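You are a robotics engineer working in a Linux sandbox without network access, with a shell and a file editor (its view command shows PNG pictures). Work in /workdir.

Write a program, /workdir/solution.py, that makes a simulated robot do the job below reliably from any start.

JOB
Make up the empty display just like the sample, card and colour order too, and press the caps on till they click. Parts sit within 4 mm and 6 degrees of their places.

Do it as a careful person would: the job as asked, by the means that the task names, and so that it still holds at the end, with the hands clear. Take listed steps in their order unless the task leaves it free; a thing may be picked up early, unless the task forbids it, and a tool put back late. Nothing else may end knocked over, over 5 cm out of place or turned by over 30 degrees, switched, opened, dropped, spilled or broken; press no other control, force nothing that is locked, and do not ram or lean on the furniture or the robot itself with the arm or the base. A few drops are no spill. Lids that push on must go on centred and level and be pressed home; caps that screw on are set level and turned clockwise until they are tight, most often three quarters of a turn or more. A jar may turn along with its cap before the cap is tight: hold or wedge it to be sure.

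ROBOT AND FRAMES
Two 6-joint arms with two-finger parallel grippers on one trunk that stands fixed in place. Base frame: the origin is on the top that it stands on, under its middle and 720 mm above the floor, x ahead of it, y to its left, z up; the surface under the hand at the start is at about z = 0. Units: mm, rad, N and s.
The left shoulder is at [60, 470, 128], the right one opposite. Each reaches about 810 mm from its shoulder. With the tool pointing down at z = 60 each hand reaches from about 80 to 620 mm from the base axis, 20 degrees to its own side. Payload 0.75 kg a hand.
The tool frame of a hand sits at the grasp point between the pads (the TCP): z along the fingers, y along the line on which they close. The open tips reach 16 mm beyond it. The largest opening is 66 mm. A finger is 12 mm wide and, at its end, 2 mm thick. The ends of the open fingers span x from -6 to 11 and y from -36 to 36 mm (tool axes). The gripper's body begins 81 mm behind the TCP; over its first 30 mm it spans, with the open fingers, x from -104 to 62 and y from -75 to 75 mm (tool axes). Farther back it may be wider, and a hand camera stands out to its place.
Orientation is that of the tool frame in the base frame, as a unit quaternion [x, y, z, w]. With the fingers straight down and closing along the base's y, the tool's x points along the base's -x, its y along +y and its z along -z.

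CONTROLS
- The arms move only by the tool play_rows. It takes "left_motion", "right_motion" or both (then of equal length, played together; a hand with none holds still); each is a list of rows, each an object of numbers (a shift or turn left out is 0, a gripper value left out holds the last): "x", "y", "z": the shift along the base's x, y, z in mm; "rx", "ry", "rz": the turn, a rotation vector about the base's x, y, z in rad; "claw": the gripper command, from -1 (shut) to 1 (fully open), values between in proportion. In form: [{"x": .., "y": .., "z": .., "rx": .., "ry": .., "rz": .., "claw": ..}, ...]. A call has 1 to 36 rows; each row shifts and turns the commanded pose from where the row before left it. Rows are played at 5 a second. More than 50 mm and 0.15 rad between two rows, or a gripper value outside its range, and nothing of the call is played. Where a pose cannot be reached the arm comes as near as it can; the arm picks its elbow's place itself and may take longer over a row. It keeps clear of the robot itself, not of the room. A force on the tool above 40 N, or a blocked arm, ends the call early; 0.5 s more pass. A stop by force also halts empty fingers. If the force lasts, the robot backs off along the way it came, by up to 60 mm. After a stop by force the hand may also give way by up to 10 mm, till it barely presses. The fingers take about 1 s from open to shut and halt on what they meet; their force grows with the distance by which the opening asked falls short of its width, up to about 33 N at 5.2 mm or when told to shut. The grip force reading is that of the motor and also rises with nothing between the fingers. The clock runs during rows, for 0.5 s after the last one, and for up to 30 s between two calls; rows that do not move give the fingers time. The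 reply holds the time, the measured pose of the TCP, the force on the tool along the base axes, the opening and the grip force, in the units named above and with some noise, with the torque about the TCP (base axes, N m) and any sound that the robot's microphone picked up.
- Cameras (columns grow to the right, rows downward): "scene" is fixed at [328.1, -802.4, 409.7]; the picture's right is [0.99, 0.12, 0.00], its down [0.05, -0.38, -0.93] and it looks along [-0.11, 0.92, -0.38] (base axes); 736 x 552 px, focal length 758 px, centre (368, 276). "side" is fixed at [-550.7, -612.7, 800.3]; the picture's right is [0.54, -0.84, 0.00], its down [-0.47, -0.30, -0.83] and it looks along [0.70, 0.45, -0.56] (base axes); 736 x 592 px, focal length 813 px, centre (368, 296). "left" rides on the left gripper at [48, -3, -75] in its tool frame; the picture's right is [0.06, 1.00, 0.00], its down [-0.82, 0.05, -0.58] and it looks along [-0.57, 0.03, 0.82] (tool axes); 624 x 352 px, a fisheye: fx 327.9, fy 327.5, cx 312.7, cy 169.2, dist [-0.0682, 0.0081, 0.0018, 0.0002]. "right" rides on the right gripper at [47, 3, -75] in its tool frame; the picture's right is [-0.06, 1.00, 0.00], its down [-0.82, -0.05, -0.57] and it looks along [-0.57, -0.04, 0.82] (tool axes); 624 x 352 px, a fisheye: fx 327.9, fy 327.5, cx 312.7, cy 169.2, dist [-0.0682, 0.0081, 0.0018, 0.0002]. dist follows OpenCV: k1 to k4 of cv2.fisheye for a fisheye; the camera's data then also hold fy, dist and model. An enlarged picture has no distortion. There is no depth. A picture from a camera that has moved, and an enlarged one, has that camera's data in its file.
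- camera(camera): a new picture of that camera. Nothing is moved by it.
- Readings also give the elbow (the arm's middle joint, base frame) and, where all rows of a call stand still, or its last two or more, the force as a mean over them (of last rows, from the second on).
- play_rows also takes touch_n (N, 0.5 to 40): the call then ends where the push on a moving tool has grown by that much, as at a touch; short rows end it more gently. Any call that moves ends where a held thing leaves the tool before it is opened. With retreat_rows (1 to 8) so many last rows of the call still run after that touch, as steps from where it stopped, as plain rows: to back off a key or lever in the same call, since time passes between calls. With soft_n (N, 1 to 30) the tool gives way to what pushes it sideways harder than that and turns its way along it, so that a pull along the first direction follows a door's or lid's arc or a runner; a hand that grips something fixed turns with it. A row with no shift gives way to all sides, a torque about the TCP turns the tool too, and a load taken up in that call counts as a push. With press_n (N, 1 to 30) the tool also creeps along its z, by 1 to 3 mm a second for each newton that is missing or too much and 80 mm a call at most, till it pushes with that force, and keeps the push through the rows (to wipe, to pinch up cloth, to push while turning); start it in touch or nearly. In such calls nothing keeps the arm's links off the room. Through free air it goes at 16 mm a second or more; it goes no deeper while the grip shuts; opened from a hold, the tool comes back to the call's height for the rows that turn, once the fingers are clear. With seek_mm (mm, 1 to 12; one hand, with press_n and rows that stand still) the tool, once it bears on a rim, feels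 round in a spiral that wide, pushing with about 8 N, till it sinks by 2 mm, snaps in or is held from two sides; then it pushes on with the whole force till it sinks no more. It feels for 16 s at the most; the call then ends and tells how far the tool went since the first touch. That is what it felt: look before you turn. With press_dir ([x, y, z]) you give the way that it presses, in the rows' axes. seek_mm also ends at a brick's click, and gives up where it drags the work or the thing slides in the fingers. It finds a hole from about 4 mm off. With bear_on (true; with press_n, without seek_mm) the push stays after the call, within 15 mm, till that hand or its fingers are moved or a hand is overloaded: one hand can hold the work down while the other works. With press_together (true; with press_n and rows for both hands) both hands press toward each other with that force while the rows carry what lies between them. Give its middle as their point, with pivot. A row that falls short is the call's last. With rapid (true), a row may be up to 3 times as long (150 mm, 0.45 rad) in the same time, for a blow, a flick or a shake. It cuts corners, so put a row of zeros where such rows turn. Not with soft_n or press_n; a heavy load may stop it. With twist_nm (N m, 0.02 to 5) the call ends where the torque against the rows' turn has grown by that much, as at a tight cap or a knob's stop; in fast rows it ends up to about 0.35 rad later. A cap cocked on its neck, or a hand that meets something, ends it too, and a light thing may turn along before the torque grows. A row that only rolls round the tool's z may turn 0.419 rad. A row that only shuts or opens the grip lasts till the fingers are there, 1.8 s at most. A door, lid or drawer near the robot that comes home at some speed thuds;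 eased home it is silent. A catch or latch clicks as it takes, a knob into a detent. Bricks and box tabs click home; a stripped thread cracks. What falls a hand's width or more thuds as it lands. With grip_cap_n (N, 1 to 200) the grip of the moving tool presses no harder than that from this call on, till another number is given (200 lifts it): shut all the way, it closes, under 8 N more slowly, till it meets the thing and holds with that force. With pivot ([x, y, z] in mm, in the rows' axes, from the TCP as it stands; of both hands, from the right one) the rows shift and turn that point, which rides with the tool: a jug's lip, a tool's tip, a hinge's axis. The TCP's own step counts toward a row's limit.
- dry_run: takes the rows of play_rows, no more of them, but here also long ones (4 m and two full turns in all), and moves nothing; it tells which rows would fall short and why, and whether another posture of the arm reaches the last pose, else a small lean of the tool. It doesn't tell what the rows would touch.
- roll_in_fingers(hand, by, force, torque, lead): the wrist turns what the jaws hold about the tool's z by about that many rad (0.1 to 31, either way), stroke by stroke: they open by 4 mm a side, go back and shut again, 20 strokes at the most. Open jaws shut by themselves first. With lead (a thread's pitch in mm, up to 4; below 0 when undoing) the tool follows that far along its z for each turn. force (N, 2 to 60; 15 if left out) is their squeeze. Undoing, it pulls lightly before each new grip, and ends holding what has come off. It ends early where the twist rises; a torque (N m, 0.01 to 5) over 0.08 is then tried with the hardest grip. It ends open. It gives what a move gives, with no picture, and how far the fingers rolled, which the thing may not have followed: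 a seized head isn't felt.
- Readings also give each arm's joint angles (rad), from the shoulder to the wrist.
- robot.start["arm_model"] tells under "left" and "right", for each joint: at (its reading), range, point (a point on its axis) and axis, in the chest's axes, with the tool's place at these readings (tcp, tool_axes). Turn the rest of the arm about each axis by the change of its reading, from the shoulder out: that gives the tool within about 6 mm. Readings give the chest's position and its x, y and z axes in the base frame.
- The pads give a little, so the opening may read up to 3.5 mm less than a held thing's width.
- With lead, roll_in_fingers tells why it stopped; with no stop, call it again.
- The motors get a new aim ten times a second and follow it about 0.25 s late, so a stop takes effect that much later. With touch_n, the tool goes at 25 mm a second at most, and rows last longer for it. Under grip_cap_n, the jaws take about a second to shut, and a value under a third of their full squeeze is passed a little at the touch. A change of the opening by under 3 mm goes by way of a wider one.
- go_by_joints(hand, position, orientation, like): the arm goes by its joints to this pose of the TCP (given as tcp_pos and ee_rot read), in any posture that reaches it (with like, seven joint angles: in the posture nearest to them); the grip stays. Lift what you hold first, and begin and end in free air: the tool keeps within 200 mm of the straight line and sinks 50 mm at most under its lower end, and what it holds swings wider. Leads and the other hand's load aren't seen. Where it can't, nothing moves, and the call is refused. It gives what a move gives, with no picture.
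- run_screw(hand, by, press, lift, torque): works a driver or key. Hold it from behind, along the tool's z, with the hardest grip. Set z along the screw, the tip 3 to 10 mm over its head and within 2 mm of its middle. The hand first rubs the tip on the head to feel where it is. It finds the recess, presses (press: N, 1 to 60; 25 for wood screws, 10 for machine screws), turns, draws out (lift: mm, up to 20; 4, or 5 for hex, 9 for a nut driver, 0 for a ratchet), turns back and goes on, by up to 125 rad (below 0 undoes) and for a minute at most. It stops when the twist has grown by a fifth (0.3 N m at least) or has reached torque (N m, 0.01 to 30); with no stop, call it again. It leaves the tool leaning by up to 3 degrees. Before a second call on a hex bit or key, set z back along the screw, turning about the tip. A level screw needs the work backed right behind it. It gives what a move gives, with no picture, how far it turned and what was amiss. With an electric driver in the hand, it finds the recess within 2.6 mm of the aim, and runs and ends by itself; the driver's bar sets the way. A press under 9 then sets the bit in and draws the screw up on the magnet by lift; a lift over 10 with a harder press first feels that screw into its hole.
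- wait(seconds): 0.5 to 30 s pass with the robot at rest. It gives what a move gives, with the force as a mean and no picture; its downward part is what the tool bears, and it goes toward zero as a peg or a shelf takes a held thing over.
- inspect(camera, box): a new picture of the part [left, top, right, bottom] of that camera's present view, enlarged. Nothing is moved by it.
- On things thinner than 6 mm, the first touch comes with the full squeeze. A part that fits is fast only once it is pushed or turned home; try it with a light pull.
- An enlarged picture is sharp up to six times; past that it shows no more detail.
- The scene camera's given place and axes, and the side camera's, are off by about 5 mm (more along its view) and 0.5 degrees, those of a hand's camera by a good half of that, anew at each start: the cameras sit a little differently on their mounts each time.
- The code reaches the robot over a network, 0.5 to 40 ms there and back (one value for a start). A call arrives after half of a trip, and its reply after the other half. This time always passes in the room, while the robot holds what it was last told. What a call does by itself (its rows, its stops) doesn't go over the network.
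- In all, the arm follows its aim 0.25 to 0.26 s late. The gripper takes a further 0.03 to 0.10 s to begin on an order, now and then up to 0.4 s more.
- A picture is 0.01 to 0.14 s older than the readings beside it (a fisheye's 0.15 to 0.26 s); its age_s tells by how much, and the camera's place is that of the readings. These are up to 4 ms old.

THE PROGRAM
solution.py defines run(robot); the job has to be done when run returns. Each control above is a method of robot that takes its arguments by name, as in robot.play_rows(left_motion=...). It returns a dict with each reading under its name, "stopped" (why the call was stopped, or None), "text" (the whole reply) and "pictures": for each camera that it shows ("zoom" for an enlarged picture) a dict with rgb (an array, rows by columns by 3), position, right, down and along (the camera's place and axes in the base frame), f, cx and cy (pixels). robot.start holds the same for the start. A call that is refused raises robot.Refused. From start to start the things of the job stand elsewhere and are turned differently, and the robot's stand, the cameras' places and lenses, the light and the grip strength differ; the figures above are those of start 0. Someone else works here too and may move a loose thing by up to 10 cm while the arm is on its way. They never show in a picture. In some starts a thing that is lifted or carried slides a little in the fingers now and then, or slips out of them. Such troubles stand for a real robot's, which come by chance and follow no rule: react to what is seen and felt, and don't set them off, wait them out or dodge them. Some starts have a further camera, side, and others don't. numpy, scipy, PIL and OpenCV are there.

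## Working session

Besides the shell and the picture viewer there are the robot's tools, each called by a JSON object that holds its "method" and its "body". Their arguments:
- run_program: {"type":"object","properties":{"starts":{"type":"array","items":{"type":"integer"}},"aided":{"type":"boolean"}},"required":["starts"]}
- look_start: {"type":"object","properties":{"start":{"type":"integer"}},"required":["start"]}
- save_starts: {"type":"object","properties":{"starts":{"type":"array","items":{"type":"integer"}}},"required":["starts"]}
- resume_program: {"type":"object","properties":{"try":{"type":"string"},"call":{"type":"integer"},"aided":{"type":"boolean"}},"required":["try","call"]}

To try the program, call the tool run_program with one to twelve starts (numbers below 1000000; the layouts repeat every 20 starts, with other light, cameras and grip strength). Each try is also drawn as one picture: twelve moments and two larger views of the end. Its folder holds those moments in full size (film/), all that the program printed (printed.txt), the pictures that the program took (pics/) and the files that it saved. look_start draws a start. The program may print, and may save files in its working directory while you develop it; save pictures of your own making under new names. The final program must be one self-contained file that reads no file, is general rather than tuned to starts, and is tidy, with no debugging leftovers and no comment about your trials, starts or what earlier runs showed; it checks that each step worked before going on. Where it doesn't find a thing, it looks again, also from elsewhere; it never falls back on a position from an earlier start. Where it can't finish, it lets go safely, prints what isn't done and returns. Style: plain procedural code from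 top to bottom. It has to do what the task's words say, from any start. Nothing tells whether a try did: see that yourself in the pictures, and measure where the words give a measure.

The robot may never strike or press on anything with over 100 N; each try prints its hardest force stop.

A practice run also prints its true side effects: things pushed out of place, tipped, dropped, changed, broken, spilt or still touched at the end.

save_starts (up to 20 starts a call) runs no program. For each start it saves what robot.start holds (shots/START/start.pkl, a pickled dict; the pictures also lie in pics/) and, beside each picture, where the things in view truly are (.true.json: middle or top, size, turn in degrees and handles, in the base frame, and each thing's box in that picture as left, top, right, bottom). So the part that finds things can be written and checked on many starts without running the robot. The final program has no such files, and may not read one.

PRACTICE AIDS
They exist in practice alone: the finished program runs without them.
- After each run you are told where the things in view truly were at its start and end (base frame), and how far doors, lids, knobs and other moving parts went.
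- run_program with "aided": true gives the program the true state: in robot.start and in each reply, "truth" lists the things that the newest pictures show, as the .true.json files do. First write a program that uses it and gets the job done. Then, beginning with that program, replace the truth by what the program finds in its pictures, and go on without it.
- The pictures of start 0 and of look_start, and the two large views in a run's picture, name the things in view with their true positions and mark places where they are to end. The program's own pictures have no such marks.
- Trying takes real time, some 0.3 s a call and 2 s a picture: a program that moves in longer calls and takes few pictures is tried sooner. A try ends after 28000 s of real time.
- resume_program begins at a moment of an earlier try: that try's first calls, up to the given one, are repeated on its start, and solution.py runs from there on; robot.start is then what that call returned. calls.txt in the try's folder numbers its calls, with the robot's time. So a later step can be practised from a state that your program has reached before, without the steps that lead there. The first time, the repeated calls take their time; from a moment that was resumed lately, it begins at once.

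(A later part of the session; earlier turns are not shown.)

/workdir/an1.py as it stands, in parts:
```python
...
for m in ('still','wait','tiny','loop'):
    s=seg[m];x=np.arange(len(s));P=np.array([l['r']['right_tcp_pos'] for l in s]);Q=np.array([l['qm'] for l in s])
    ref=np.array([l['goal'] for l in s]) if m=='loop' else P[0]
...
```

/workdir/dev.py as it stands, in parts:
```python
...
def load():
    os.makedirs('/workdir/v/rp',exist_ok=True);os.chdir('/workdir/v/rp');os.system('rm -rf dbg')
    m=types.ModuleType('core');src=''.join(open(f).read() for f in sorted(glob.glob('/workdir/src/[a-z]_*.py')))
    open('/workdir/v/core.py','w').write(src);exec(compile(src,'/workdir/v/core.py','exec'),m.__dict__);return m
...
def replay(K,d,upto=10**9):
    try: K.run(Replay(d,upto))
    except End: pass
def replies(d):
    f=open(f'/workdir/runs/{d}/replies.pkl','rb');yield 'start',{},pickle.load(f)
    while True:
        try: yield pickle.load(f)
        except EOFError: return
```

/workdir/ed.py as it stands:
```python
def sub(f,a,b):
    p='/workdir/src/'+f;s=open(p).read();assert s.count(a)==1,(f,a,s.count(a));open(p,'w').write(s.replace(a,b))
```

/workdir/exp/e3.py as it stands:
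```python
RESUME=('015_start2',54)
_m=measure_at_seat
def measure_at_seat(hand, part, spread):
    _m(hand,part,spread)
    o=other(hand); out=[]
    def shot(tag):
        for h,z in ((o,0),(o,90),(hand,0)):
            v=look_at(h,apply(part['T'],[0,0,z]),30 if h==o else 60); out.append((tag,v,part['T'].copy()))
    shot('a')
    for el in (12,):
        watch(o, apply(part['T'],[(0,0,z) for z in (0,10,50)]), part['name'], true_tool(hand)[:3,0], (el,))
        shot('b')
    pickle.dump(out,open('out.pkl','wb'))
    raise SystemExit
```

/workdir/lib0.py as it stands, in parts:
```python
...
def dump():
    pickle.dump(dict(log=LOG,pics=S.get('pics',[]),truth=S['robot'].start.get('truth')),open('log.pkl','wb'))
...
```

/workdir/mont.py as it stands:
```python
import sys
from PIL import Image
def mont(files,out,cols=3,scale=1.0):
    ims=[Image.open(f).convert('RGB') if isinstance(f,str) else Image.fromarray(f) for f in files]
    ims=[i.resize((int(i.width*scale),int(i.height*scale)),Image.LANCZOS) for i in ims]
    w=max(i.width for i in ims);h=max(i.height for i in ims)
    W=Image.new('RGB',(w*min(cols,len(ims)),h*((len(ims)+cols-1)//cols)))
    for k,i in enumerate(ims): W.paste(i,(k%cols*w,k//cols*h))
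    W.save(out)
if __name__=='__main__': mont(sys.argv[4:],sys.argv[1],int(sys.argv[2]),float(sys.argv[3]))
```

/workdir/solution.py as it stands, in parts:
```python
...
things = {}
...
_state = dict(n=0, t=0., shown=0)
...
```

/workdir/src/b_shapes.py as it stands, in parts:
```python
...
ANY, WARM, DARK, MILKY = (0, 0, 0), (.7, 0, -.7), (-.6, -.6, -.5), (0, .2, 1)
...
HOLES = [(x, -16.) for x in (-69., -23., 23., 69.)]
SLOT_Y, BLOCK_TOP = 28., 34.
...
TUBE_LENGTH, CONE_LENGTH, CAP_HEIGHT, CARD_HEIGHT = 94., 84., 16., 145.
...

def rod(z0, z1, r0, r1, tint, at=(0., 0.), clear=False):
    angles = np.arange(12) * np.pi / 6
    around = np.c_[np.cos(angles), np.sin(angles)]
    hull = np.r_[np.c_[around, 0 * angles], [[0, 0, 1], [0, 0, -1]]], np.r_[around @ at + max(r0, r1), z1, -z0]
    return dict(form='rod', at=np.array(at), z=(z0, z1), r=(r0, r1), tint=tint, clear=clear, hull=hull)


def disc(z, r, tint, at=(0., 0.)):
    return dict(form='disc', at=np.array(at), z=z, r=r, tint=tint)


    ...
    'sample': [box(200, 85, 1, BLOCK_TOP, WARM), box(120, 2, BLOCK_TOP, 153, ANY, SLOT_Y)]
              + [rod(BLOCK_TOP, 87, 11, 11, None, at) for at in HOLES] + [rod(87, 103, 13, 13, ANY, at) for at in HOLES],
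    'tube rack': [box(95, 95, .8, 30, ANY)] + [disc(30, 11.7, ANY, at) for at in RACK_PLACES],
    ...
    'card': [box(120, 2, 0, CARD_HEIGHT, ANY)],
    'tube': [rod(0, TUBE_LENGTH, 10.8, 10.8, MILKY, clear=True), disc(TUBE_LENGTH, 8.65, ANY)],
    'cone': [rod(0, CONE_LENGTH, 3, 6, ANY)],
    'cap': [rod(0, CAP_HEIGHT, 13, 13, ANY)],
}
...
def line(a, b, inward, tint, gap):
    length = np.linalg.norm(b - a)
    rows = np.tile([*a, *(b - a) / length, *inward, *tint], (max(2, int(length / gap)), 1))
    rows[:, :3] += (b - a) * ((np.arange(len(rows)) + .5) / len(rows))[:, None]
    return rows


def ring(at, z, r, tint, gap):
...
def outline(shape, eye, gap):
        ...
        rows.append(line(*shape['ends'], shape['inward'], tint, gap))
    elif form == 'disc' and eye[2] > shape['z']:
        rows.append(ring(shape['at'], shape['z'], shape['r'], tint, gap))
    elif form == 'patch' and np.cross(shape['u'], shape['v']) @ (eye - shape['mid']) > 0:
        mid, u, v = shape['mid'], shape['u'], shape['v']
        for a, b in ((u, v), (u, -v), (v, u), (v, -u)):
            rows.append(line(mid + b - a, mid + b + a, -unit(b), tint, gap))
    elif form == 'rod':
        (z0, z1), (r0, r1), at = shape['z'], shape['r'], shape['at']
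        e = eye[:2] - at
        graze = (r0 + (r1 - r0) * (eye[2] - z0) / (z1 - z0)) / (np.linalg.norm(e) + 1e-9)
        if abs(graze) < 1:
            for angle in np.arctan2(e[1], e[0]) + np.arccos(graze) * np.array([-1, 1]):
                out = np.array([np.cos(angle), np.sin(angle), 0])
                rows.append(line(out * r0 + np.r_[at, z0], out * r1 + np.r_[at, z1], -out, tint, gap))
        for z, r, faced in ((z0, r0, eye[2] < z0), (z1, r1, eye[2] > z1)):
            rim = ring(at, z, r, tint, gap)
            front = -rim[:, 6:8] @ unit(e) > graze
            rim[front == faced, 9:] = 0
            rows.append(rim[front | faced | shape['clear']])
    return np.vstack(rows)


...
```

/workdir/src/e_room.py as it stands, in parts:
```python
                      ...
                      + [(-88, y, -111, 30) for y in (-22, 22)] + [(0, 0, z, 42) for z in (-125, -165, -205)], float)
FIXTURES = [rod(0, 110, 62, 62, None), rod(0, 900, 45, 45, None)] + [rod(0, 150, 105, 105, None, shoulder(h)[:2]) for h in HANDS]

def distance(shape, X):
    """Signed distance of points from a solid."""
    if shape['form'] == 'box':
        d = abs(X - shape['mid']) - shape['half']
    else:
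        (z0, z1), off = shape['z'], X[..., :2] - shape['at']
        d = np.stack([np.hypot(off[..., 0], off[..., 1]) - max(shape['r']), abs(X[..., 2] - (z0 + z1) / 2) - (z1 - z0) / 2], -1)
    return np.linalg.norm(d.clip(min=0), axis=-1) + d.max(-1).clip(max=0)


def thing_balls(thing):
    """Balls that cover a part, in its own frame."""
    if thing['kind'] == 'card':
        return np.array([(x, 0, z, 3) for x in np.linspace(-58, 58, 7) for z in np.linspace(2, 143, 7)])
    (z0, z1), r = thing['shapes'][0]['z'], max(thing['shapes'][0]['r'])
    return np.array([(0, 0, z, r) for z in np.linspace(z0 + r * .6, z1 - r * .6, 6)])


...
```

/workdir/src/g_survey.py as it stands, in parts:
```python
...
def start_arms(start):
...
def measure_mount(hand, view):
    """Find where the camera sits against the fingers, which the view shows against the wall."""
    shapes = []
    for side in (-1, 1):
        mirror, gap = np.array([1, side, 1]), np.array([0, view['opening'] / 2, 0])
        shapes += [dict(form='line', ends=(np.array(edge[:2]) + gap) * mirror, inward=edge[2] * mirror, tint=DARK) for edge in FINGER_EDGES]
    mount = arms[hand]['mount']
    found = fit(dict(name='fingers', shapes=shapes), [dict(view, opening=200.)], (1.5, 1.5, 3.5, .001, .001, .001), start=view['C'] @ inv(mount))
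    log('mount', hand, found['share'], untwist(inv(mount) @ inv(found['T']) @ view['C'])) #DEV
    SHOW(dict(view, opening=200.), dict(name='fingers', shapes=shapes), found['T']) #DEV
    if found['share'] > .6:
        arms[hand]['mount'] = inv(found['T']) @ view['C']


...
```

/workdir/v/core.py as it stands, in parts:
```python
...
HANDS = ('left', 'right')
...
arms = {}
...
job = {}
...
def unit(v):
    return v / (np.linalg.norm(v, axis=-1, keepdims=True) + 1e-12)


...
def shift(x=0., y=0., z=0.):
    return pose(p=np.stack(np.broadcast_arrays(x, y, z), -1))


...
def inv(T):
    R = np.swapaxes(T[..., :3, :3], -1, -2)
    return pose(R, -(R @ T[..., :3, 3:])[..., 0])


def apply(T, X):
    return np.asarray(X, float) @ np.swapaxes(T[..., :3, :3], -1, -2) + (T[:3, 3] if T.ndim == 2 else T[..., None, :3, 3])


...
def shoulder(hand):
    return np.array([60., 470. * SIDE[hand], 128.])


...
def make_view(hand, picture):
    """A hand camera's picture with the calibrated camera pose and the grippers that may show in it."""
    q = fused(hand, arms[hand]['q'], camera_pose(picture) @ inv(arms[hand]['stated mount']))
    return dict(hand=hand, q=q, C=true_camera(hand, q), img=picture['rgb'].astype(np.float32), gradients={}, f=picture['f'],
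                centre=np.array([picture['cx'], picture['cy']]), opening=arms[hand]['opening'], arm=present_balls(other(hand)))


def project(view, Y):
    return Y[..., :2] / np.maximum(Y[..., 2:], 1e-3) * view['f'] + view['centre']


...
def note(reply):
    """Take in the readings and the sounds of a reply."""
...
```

{"method": "resume_program", "body": {"try": "015_start2", "call": 54}}

```text
start 2: the program ran to its end; ended at 161 s after 7 calls; force stops 0; side effects: dsp tube1 is still touched; picture: runs/016_start2/film.png
truly, at the start (base frame, mm): display block middle [222.0, -4.0, 17.0], turned -52.0 degrees; header card middle [444.0, 163.0, 79.0], turned -70.0 degrees; clear tube middle [188.0, 260.0, 52.0], turned -123.0 degrees; brown cone middle [294.0, -261.0, 48.0], turned -73.0 degrees; clear tube middle [161.0, 218.0, 52.0], turned -123.0 degrees; pink cone middle [246.0, -276.0, 48.0], turned -73.0 degrees; clear tube middle [230.0, 233.0, 52.0], turned -123.0 degrees; white cone middle [309.0, -309.0, 48.0], turned -73.0 degrees; clear tube middle [203.0, 191.0, 52.0], turned -123.0 degrees; green cone middle [261.0, -323.0, 48.0], turned -73.0 degrees; brown cap middle [373.0, -158.0, 8.0], turned -20.0 degrees; pink cap middle [296.0, -163.0, 8.0], turned -107.0 degrees; white cap middle [421.0, -148.0, 8.0], turned -91.0 degrees; green cap middle [80.0, -84.0, 8.0], turned -90.0 degrees; card holder middle [442.0, 162.0, 12.0], turned -70.0 degrees; tube rack middle [195.0, 225.0, 15.0], turned -123.0 degrees
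truly, at the end (base frame, mm): display block middle [222.0, -4.0, 17.0], turned -52.0 degrees; header card middle [444.0, 163.0, 79.0], turned -70.0 degrees; clear tube middle [187.0, 260.0, 52.0], turned -123.0 degrees; brown cone middle [294.0, -261.0, 48.0], turned -73.0 degrees; clear tube middle [168.0, 40.0, 173.0], turned -127.0 degrees; pink cone middle [246.0, -276.0, 48.0], turned -73.0 degrees; clear tube middle [229.0, 233.0, 52.0], turned -123.0 degrees; white cone middle [309.0, -309.0, 48.0], turned -73.0 degrees; clear tube middle [202.0, 191.0, 52.0], turned -123.0 degrees; green cone middle [261.0, -323.0, 48.0], turned -73.0 degrees; brown cap middle [373.0, -158.0, 8.0], turned -20.0 degrees; pink cap middle [296.0, -163.0, 8.0], turned -107.0 degrees; white cap middle [421.0, -148.0, 8.0], turned -91.0 degrees; green cap middle [80.0, -84.0, 8.0], turned -90.0 degrees; cone rack middle [277.0, -292.0, 14.0], turned -73.0 degrees; tube rack middle [195.0, 226.0, 15.0], turned -123.0 degrees
CRASH py", line 1452, in run
    bring(things[name])
    ~~~~~^^^^^^^^^^^^^^
  File "solution.py", line 1422, in bring
    put(hand, part, spin[0])
    ~~~^^^^^^^^^^^^^^^^^^^^^
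  File "solution.py", line 1362, in put
    measure_at_seat(hand, part, IN_FINGERS)
    ~~~~~~~~~~~~~~~^^^^^^^^^^^^^^^^^^^^^^^^
  File "solution.py", line 1521, in measure_at_seat
    raise Trouble("end")
<run_path>.Trouble: end
```

```bash
cd /workdir && tail -25 runs/016_start2/log.txt | grep -v "^ " | cut -c1-150; cat > t11.py <<'E'
from dev import *
K=load()
out=pickle.load(open('/workdir/runs/016_start2/out.pkl','rb'))
ims=[]
for tag,v,T in out:
    im=np.clip((v['img']-v['img'].min())*255/(np.percentile(v['img'],99.5)-v['img'].min()),0,255).astype(np.uint8).copy()
    for z,r in ((0,10.8),(94,10.8)):
        a=np.linspace(0,6.28,24);X=K.apply(T,np.c_[r*np.cos(a),r*np.sin(a),z+0*a])
        for u in K.project(v,K.apply(K.inv(v['C']),X)): cv2.circle(im,(int(u[0]),int(u[1])),1,(0,255,255),-1)
    ims.append(im);print(tag,v['f']/np.linalg.norm(v['C'][:3,3]-T[:3,3]))
mont(ims,'/workdir/v/a.png',3,.8)
E
python3 t11.py
```

```text
[46 111s] settle left 1 [ 0.08 -0.33 -0.42] [ 0.1   0.16 -0.  ]
[47 113s] gripped tube 1 20.60
[51 121s] watch right 1.83 [225.  38.  45.] 380.00
[54 128s]   block left 1.00 275 [-1.24  0.29 -1.05  0.03  0.12  0.03]
[54 128s]   block right 1.00 616 [ 0.56  0.81  0.42  0.51 -0.5   0.1 ]
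[54 128s]   fit tube 1 0.60 366 [ 0.61  0.42  2.71  0.27 -0.25 -0.  ]
[57 128s] watch right 1.48 [285.  12. 270.] 300.00
[61 161s] Traceback (most recent call last):
<run_path>.Trouble: end

[61 161s] real 49.05 cpu 27.36
a 6.273182765151881
a 4.841218343007871
a 9.441132509518424
b 7.267352351877748
b 6.704257137028477
b 9.31383762971298
```

View /workdir/v/a.png

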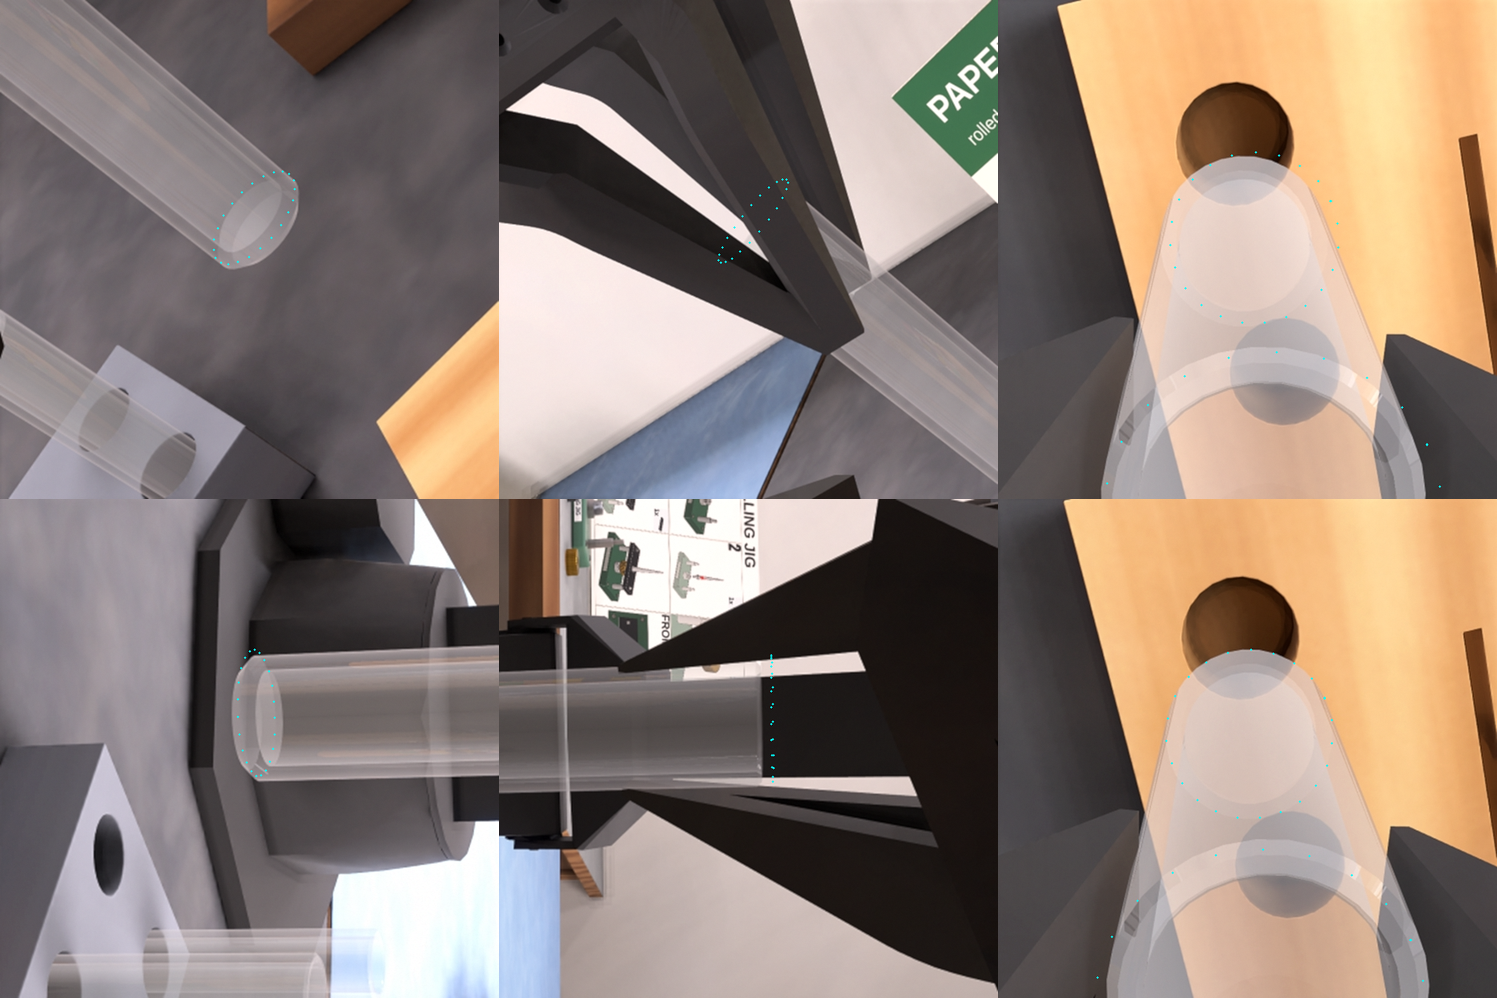

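```bash
cd /workdir && cat > t11.py <<'E'
from dev import *
K=load()
out=pickle.load(open('/workdir/runs/016_start2/out.pkl','rb'))
ims=[]
for k,c in ((3,(330,272)),(0,(315,272))):
    tag,v,T=out[k]
    im=v['img'][c[1]-110:c[1]+110,c[0]-110:c[0]+110]
    im=np.clip((im-im.min())*255/(np.percentile(im,99.5)-im.min()),0,255).astype(np.uint8)
    ims.append(cv2.resize(im,None,fx=3.5,fy=3.5,interpolation=cv2.INTER_CUBIC))
    e=K.apply(K.inv(T),v['C'][:3,3]);print(e,np.degrees(np.arctan2(e[2],np.hypot(*e[:2]))))
mont(ims,'/workdir/v/a.png',2)
E
python3 t11.py
```

```text
[-179.47 -229.06   89.89] 17.166642500165505
[-297.52   18.6   151.3 ] 26.9096000832206
```

View /workdir/v/a.png

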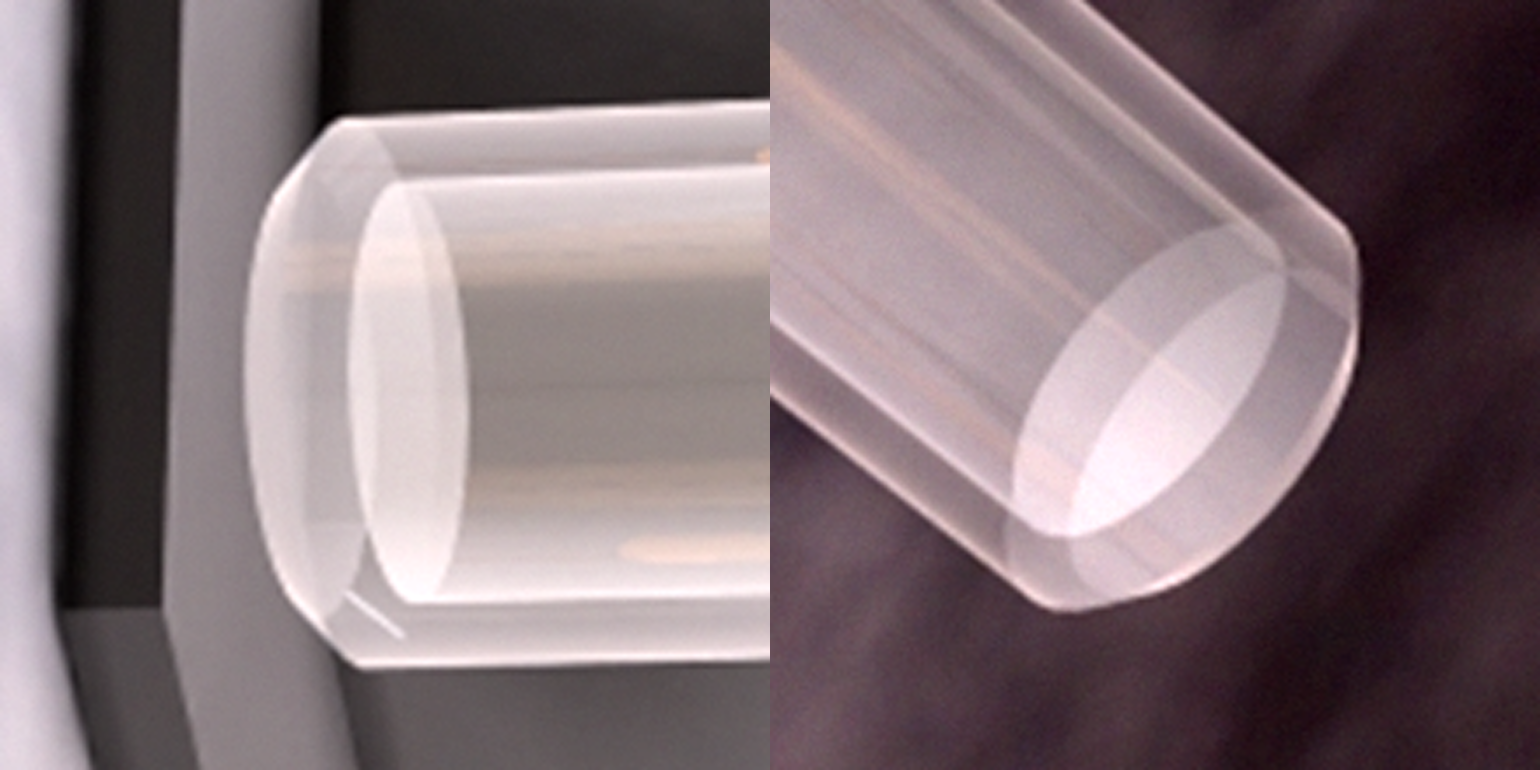

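```bash
cd /workdir && df -h . | tail -1 && du -sh runs && cp -r src src_015 && cat > snap.py <<'E'
"snap.py SRC RUN...: replay runs with the source dir SRC and dump the inputs of every close-up fit"
import sys,copy,dev
from dev import *
src=sys.argv[1]
g=glob.glob; dev.glob.glob=lambda p:g(p.replace('/src/','/'+src+'/'))
os.makedirs('/workdir/v/snap',exist_ok=True)
for d in sys.argv[2:]:
    K=load();K.SHOW=lambda *a,**k:None;out=[];f0=K.fit;imgs={};keep=[]
    def fit(thing,views,spread,frame=None,start=None):
        r=f0(thing,views,spread,frame,start)
        if 'seat' in K.things.get('card',{}):
            vs=[]
            for v in views:
                keep.append(v['img']) if id(v['img']) not in imgs else 0
                vs.append(dict(v,img=imgs.setdefault(id(v['img']),v['img'].astype(np.uint8)),gradients={},C=v['C'].copy()))
            out.append(dict(n=K._state['n'],name=thing['name'],views=vs,spread=spread,frame=frame,start=start,things=copy.deepcopy(K.things),arms=copy.deepcopy(K.arms),res=r,by=sys._getframe(1).f_code.co_name+'/'+sys._getframe(2).f_code.co_name))
        return r
    K.fit=fit;replay(K,d);pickle.dump(out,open(f'/workdir/v/snap/{d}.pkl','wb'));print(d,len(out),K._state['n'])
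E
(python3 snap.py src_015 015_start2 015_start8 015_start3 015_start6 & python3 snap.py src_015 015_start1 015_start4 015_start5 015_start7; wait) 2>&1 | grep -v "^  \|CRASH\|Trouble\|^$"; du -sh v/snap
```

```text
/dev/vda        252G  3.7G   78G   5% /
2.2G	runs
015_start2 30 137
015_start8 30 146
ValueError: Number of samples, -3, must be non-negative.
015_start3 33 146
replay diverged at 63 play_rows inspect
015_start6 6 62
replay diverged at 133 play_rows inspect
015_start1 30 132
015_start4 75 273
ValueError: Number of samples, -2, must be non-negative.
015_start5 9 69
replay diverged at 150 play_rows inspect
015_start7 36 149
189M	v/snap
```

```bash
cd /workdir && sed -n '/PLAN brown cone/,$p' runs/015_start4/log.txt | grep -v "settle" | cut -c1-120 | head -50; ls runs/015_start4/film
```

```text
[216 360s] PLAN brown cone 0.08 0.08 right 20.00 [ 3.4   3.78 85.66]
[219 370s]   fit cone rack 0.98 125 [ 2.53  0.3  -1.56 -0.01 -0.01  0.05]
[219 370s]   fit brown cone 0.93 96 [ 0.08  0.   -0.09 -0.03  0.05  0.  ]
[222 374s]   fit brown cone 0.65 115 [0.02 0.07 0.   0.02 0.33 0.  ]
[224 379s] gripped brown cone 10.30
[228 390s] watch left 1.54 [105.  38. 135.] 300.00
[231 393s]   block right 0.92 292 [-2.16 -1.27  0.63  0.01  0.01 -0.16]
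[231 393s]   block left 0.99 663 [ 3.34 -1.11  1.71  0.15 -0.46  0.14]
[231 393s]   fit tube 1 0.69 183 [-0.14 -0.05 -0.29 -0.35  0.26  0.  ]
[231 393s]   fit brown cone 0.61 193 [ 0.13  0.99  1.12  1.3  -0.95  0.  ]
[234 398s] going in [ 0.17 -0.63 95.31 -0.18 -0.14  0.02]
[235 400s] going in [-0.2   0.05 75.89 -0.06  0.1  -0.14]
[236 401s] going in [ 0.42 -0.2  56.12 -0.25 -0.1   0.2 ]
[237 403s] going in [ 0.16 -0.09 35.56 -0.07  0.02  0.23]
[238 404s] going in [-1.15 -1.3  26.81 -0.18  0.23 -0.3 ]
[244 410s]   block right 0.91 328 [-0.41 -0.12 -0.38  0.    0.01  0.  ]
[244 410s]   block left 0.99 660 [ 3.72 -0.33  1.46  0.19 -0.42  0.21]
[244 410s]   fit brown cone 0.86 107 [ 1.58  0.85 -0.02 -0.38  0.22 -0.  ]
[244 410s] SEATED brown cone True [ 1.58  0.85 -0.02 -0.38  0.22 -0.  ]
[244 410s] PLAN pink cone 0.12 0.12 right 20.00 [ 4.89  1.4  85.66]
[246 416s]   fit cone rack 1.00 115 [-0.38 -1.87 -0.51  0.    0.02 -0.36]
[246 416s]   fit pink cone 0.77 98 [-0.22 -0.11 -0.    0.03  0.67 -0.  ]
[249 420s]   fit pink cone 0.67 115 [ 0.29  0.07 -0.03  0.14 -0.33  0.  ]
[251 424s] gripped pink cone 10.30
[255 435s] watch left 1.57 [165.  50. 135.] 380.00
[258 439s]   block right 1.00 208 [ 1.65 -1.3   0.23  0.02  0.01  0.01]
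[258 439s]   block left 0.99 566 [ 2.77  2.05  1.78  0.32 -0.57  0.29]
[258 439s]   fit tube 2 0.81 187 [ 0.02 -0.02 -0.13 -0.1  -0.07 -0.  ]
[258 439s]   fit pink cone 0.85 206 [ 1.34  0.51  0.91  1.38 -1.29  0.02]
[261 444s] going in [-0.45 -0.06 95.91 -0.13  0.07  0.07]
[262 445s] going in [-0.24  0.09 77.01 -0.13  0.2  -0.18]
[263 447s] going in [-0.41 -0.45 56.25 -0.12 -0.17 -0.01]
[264 448s] going in [ 1.08 -0.11 34.56  0.02 -0.34  0.12]
[265 450s] going in [-0.91  0.35 25.04  0.09  0.26  0.06]
[271 461s]   block right 0.98 276 [-0.42 -0.04 -0.24 -0.   -0.02  0.  ]
[271 461s]   block left 0.93 550 [ 2.98  2.51  1.57  0.3  -0.52  0.26]
[271 461s]   fit pink cone 0.24 109 [ 0.3   0.9  -0.2  -1.05  0.67 -0.  ]
[271 461s] SEATED pink cone True [ 0.3   0.9  -0.2  -1.05  0.67 -0.  ]
[271 461s] PLAN white cone 0.23 0.23 right 30.00 [ 2.7   5.54 84.68]
[273 468s]   fit cone rack 0.12 78 [-0.92 -4.48  0.07  0.02 -0.01  0.02]
[273 468s] Traceback (most recent call last):
  File "solution.py", line 1504, in run
    try: _run(_Logged(robot))
         ~~~~^^^^^^^^^^^^^^^^
  File "solution.py", line 1452, in run
    bring(things[name])
    ~~~~~^^^^^^^^^^^^^^
  File "solution.py", line 1418, in bring
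    pick(hand, part, grasp)
    ~~~~^^^^^^^^^^^^^^^^^^^
00_0s.png
01_28s.png
02_60s.png
03_106s.png
04_128s.png
05_164s.png
06_194s.png
07_244s.png
08_291s.png
09_340s.png
10_421s.png
11_468s.png
```

```bash
cd /workdir && python3 mont.py v/a.png 3 .8 runs/015_start4/dbg/0258*pinkcone* runs/015_start4/dbg/0271*pinkcone* runs/015_start4/dbg/0273* runs/015_start4/film/11*; python3 - <<'E'
from dev import *
for i,(n,k,r) in enumerate(replies('015_start4')):
    if 262<=i<=273 and n!='inspect': print(i,n,r['right_tcp_pos'],r['right_opening'],r['right_grip_force'],r['right_ft_force'],[x.get('claw') for x in k['right_motion']][:1])
E
```

```text
262 play_rows [398.5, -17.9, 165.5] 10.2 5.8 [9.7, 9.8, 2.6] [None]
263 play_rows [398.3, -17.0, 144.8] 10.2 5.7 [2.0, 2.4, 3.4] [None]
264 play_rows [397.9, -18.1, 123.2] 10.2 5.1 [1.2, 1.8, 3.8] [None]
265 play_rows [398.7, -17.2, 113.6] 10.2 6.1 [2.8, 4.5, 5.9] [None]
266 play_rows [398.9, -17.0, 114.1] 12.0 0.0 [-0.1, 0.1, -0.3] [-0.34545454545454546]
267 play_rows [397.8, -18.9, 125.1] 12.3 0.0 [-0.4, 0.9, -4.6] [None]
268 play_rows [398.7, -17.8, 142.0] 12.3 0.0 [-0.3, -1.2, -5.2] [None]
269 play_rows [398.7, -16.9, 156.9] 12.3 0.1 [-4.3, -4.3, -4.3] [None]
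272 play_rows [392.9, -229.2, 145.8] 12.9 0.1 [0.0, 1.7, 2.5] [-0.1333333333333333]
```

View /workdir/v/a.png

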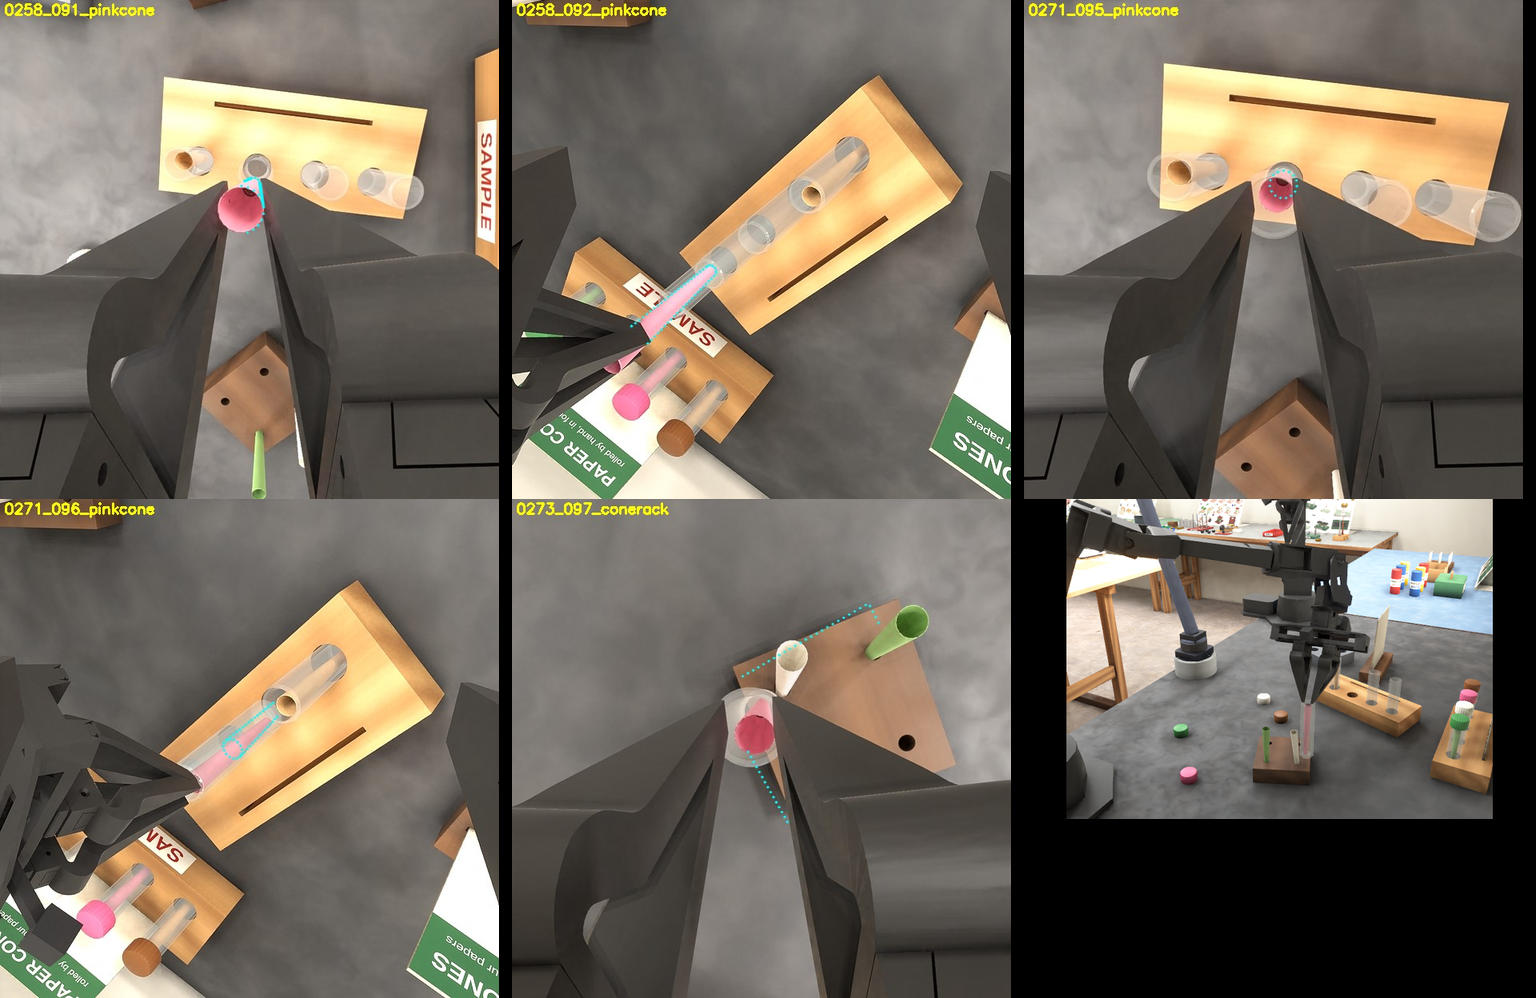

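```bash
cd /workdir && python3 mont.py v/a.png 2 1 runs/015_start4/dbg/0024*fingers* runs/015_start1/dbg/0006*fingers* runs/015_start6/dbg/0006*fingers* runs/015_start2/dbg/0006*fingers*
```

```text
(no output)
```

View /workdir/v/a.png

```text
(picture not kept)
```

```bash
cd /workdir && python3 - <<'E'
from ed import sub
sub('g_survey.py',"""    found = fit(dict(name='fingers', shapes=shapes), [dict(view, opening=200.)], (1.5, 1.5, 3.5, .001, .001, .001), start=view['C'] @ inv(mount))
""","""    found = max((fit(dict(name='fingers', shapes=shapes), [dict(view, opening=200.)], (2.5, 2.5, 3, .001, .001, .006), view['C'],
                     view['C'] @ shift(z=z) @ inv(mount)) for z in (0, -4, 4, -8, 8)), key=lambda found: found['share'])
""")
sub('b_shapes.py',"""def rod(z0, z1, r0, r1, tint, at=(0., 0.), clear=False):
    angles = np.arange(12) * np.pi / 6
    around = np.c_[np.cos(angles), np.sin(angles)]
    hull = np.r_[np.c_[around, 0 * angles], [[0, 0, 1], [0, 0, -1]]], np.r_[around @ at + max(r0, r1), z1, -z0]
    return dict(form='rod', at=np.array(at), z=(z0, z1), r=(r0, r1), tint=tint, clear=clear, hull=hull)
""","""def rod(z, r, tint, at=(0., 0.), clear=False):
    \"\"\"A round, upright solid with the radii r at the heights z.\"\"\"
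    angles = np.arange(12) * np.pi / 6
    around = np.c_[np.cos(angles), np.sin(angles)]
    hull = np.r_[np.c_[around, 0 * angles], [[0, 0, 1], [0, 0, -1]]], np.r_[around @ at + np.max(r), z[-1], -z[0]]
    return dict(form='rod', at=np.array(at), z=np.array(z, float), r=r * np.ones(len(z)), tint=tint, clear=clear, hull=hull)
""")
sub('b_shapes.py',"[rod(BLOCK_TOP, 87, 11, 11, None, at) for at in HOLES] + [rod(87, 103, 13, 13, ANY, at) for at in HOLES]","[rod((BLOCK_TOP, 87), 11, None, at) for at in HOLES] + [rod((87, 103), 13, ANY, at) for at in HOLES]")
sub('b_shapes.py',"[rod(0, TUBE_LENGTH, 10.8, 10.8, MILKY, clear=True), disc(TUBE_LENGTH, 8.65, ANY)]","[rod((0, 2, TUBE_LENGTH), (8.6, 10.8, 10.8), MILKY, clear=True), disc(TUBE_LENGTH, 8.65, ANY), disc(4, 8.4, MILKY)]")
sub('b_shapes.py',"rod(0, CONE_LENGTH, 3, 6, ANY)","rod((0, CONE_LENGTH), (3, 6), ANY)")
sub('b_shapes.py',"rod(0, CAP_HEIGHT, 13, 13, ANY)","rod((0, CAP_HEIGHT), 13, ANY)")
s=open('src/b_shapes.py').read()
a=s.index("        (z0, z1), (r0, r1), at = shape['z']");b=s.index("    return np.vstack(rows)")
s=s[:a]+"""        z, r, at = shape['z'], shape['r'], shape['at']
        e = eye[:2] - at
        # Each stretch faces the eye where the cosine of the angle round the axis is above its graze.
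        graze = (r[:-1] + np.diff(r) * (eye[2] - z[:-1]) / np.diff(z)) / (np.linalg.norm(e) + 1e-9)
        for k in np.flatnonzero((abs(graze) < 1) & (np.diff(z) > 5)):
            for angle in np.arctan2(e[1], e[0]) + np.arccos(graze[k]) * np.array([-1, 1]):
                out = np.array([np.cos(angle), np.sin(angle), 0])
                rows.append(line(out * r[k] + np.r_[at, z[k]], out * r[k + 1] + np.r_[at, z[k + 1]], -out, tint, gap))
        graze = np.r_[-2 if eye[2] < z[0] else 2, graze, -2 if eye[2] > z[-1] else 2]
        for k in range(len(z)):
            rim = ring(at, z[k], r[k], tint, gap)
            below, above = -rim[:, 6:8] @ unit(e) > graze[k:k + 2, None]
            rim[below == above, 9:] = 0
            rows.append(rim[(below != above) | (below & (k in (0, len(z) - 1)))])
"""+s[b:]
open('src/b_shapes.py','w').write(s)
sub('e_room.py',"FIXTURES = [rod(0, 110, 62, 62, None), rod(0, 900, 45, 45, None)] + [rod(0, 150, 105, 105, None, shoulder(h)[:2]) for h in HANDS]","FIXTURES = [rod((0, 110), 62, None), rod((0, 900), 45, None)] + [rod((0, 150), 105, None, shoulder(h)[:2]) for h in HANDS]")
sub('e_room.py',"(z0, z1), off = shape['z'], X","(z0, z1), off = shape['z'][[0, -1]], X")
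sub('e_room.py',"(z0, z1), r = thing['shapes'][0]['z'], max","(z0, z1), r = thing['shapes'][0]['z'][[0, -1]], max")
E
cat > t12.py <<'E'
from dev import *
K=load();K.SHOW=lambda *a:None;K.log=lambda *a:print(d,*[np.round(x*np.repeat([1,57.3],3),2) if hasattr(x,'shape') and x.shape else x for x in a])
for d in ['014_start0','014_start11']+['015_start%d'%i for i in range(1,9)]:
    R=[r for _,r in zip(range(25),replies(d))]
    K.arms.clear();K.job.update(heard='');K.start_arms(R[0][2])
    for n,h in ((6,'left'),(24,'right')):
        K.note(R[n-1][2]);K.measure_mount(h,K.make_view(h,R[n][2]['pictures']['zoom']))
E
python3 t12.py
```

```text
014_start0 mount left 1.0 [ 2.04 -0.82  0.36 -0.    0.01 -0.28]
014_start0 mount right 1.0 [-1.51  0.07 -0.04  0.   -0.01  0.09]
014_start11 mount left 1.0 [ 0.48  1.28 -1.1  -0.01  0.01  0.04]
014_start11 mount right 1.0 [-0.34  1.5   0.38 -0.   -0.01  0.28]
015_start1 mount left 1.0 [-0.27  0.49 -0.9  -0.    0.01  0.3 ]
015_start1 mount right 1.0 [ 2.89 -1.39  0.18  0.01  0.   -0.18]
015_start2 mount left 1.0 [-0.45  0.14 -7.31 -0.    0.01  0.02]
015_start2 mount right 1.0 [ 0.22 -0.54  2.51 -0.   -0.01  0.15]
015_start3 mount left 1.0 [ 1.28 -1.08  0.65 -0.01  0.01 -0.1 ]
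015_start3 mount right 1.0 [-0.05 -1.61 -2.31 -0.01 -0.01 -0.19]
015_start4 mount left 1.0 [ 1.87  1.02 -0.79  0.    0.01  0.01]
015_start4 mount right 1.0 [ 3.36 -3.3  -5.09 -0.01 -0.    0.18]
015_start5 mount left 1.0 [-0.55  2.83  7.77 -0.01 -0.    0.04]
015_start5 mount right 1.0 [-3.76 -2.68  1.25  0.01 -0.01 -0.08]
015_start6 mount left 1.0 [ 1.1   0.44 -2.67 -0.01  0.01 -0.31]
015_start6 mount right 1.0 [-1.65 -0.02  1.89  0.   -0.01 -0.04]
015_start7 mount left 1.0 [-2.32  0.59 -0.75 -0.01  0.01 -0.06]
015_start7 mount right 1.0 [-2.6   2.16 -0.16 -0.01 -0.01 -0.12]
015_start8 mount left 1.0 [-0.16 -3.42 -4.78  0.01  0.   -0.16]
015_start8 mount right 1.0 [ 0.34 -0.54  1.19 -0.   -0.01  0.14]
```

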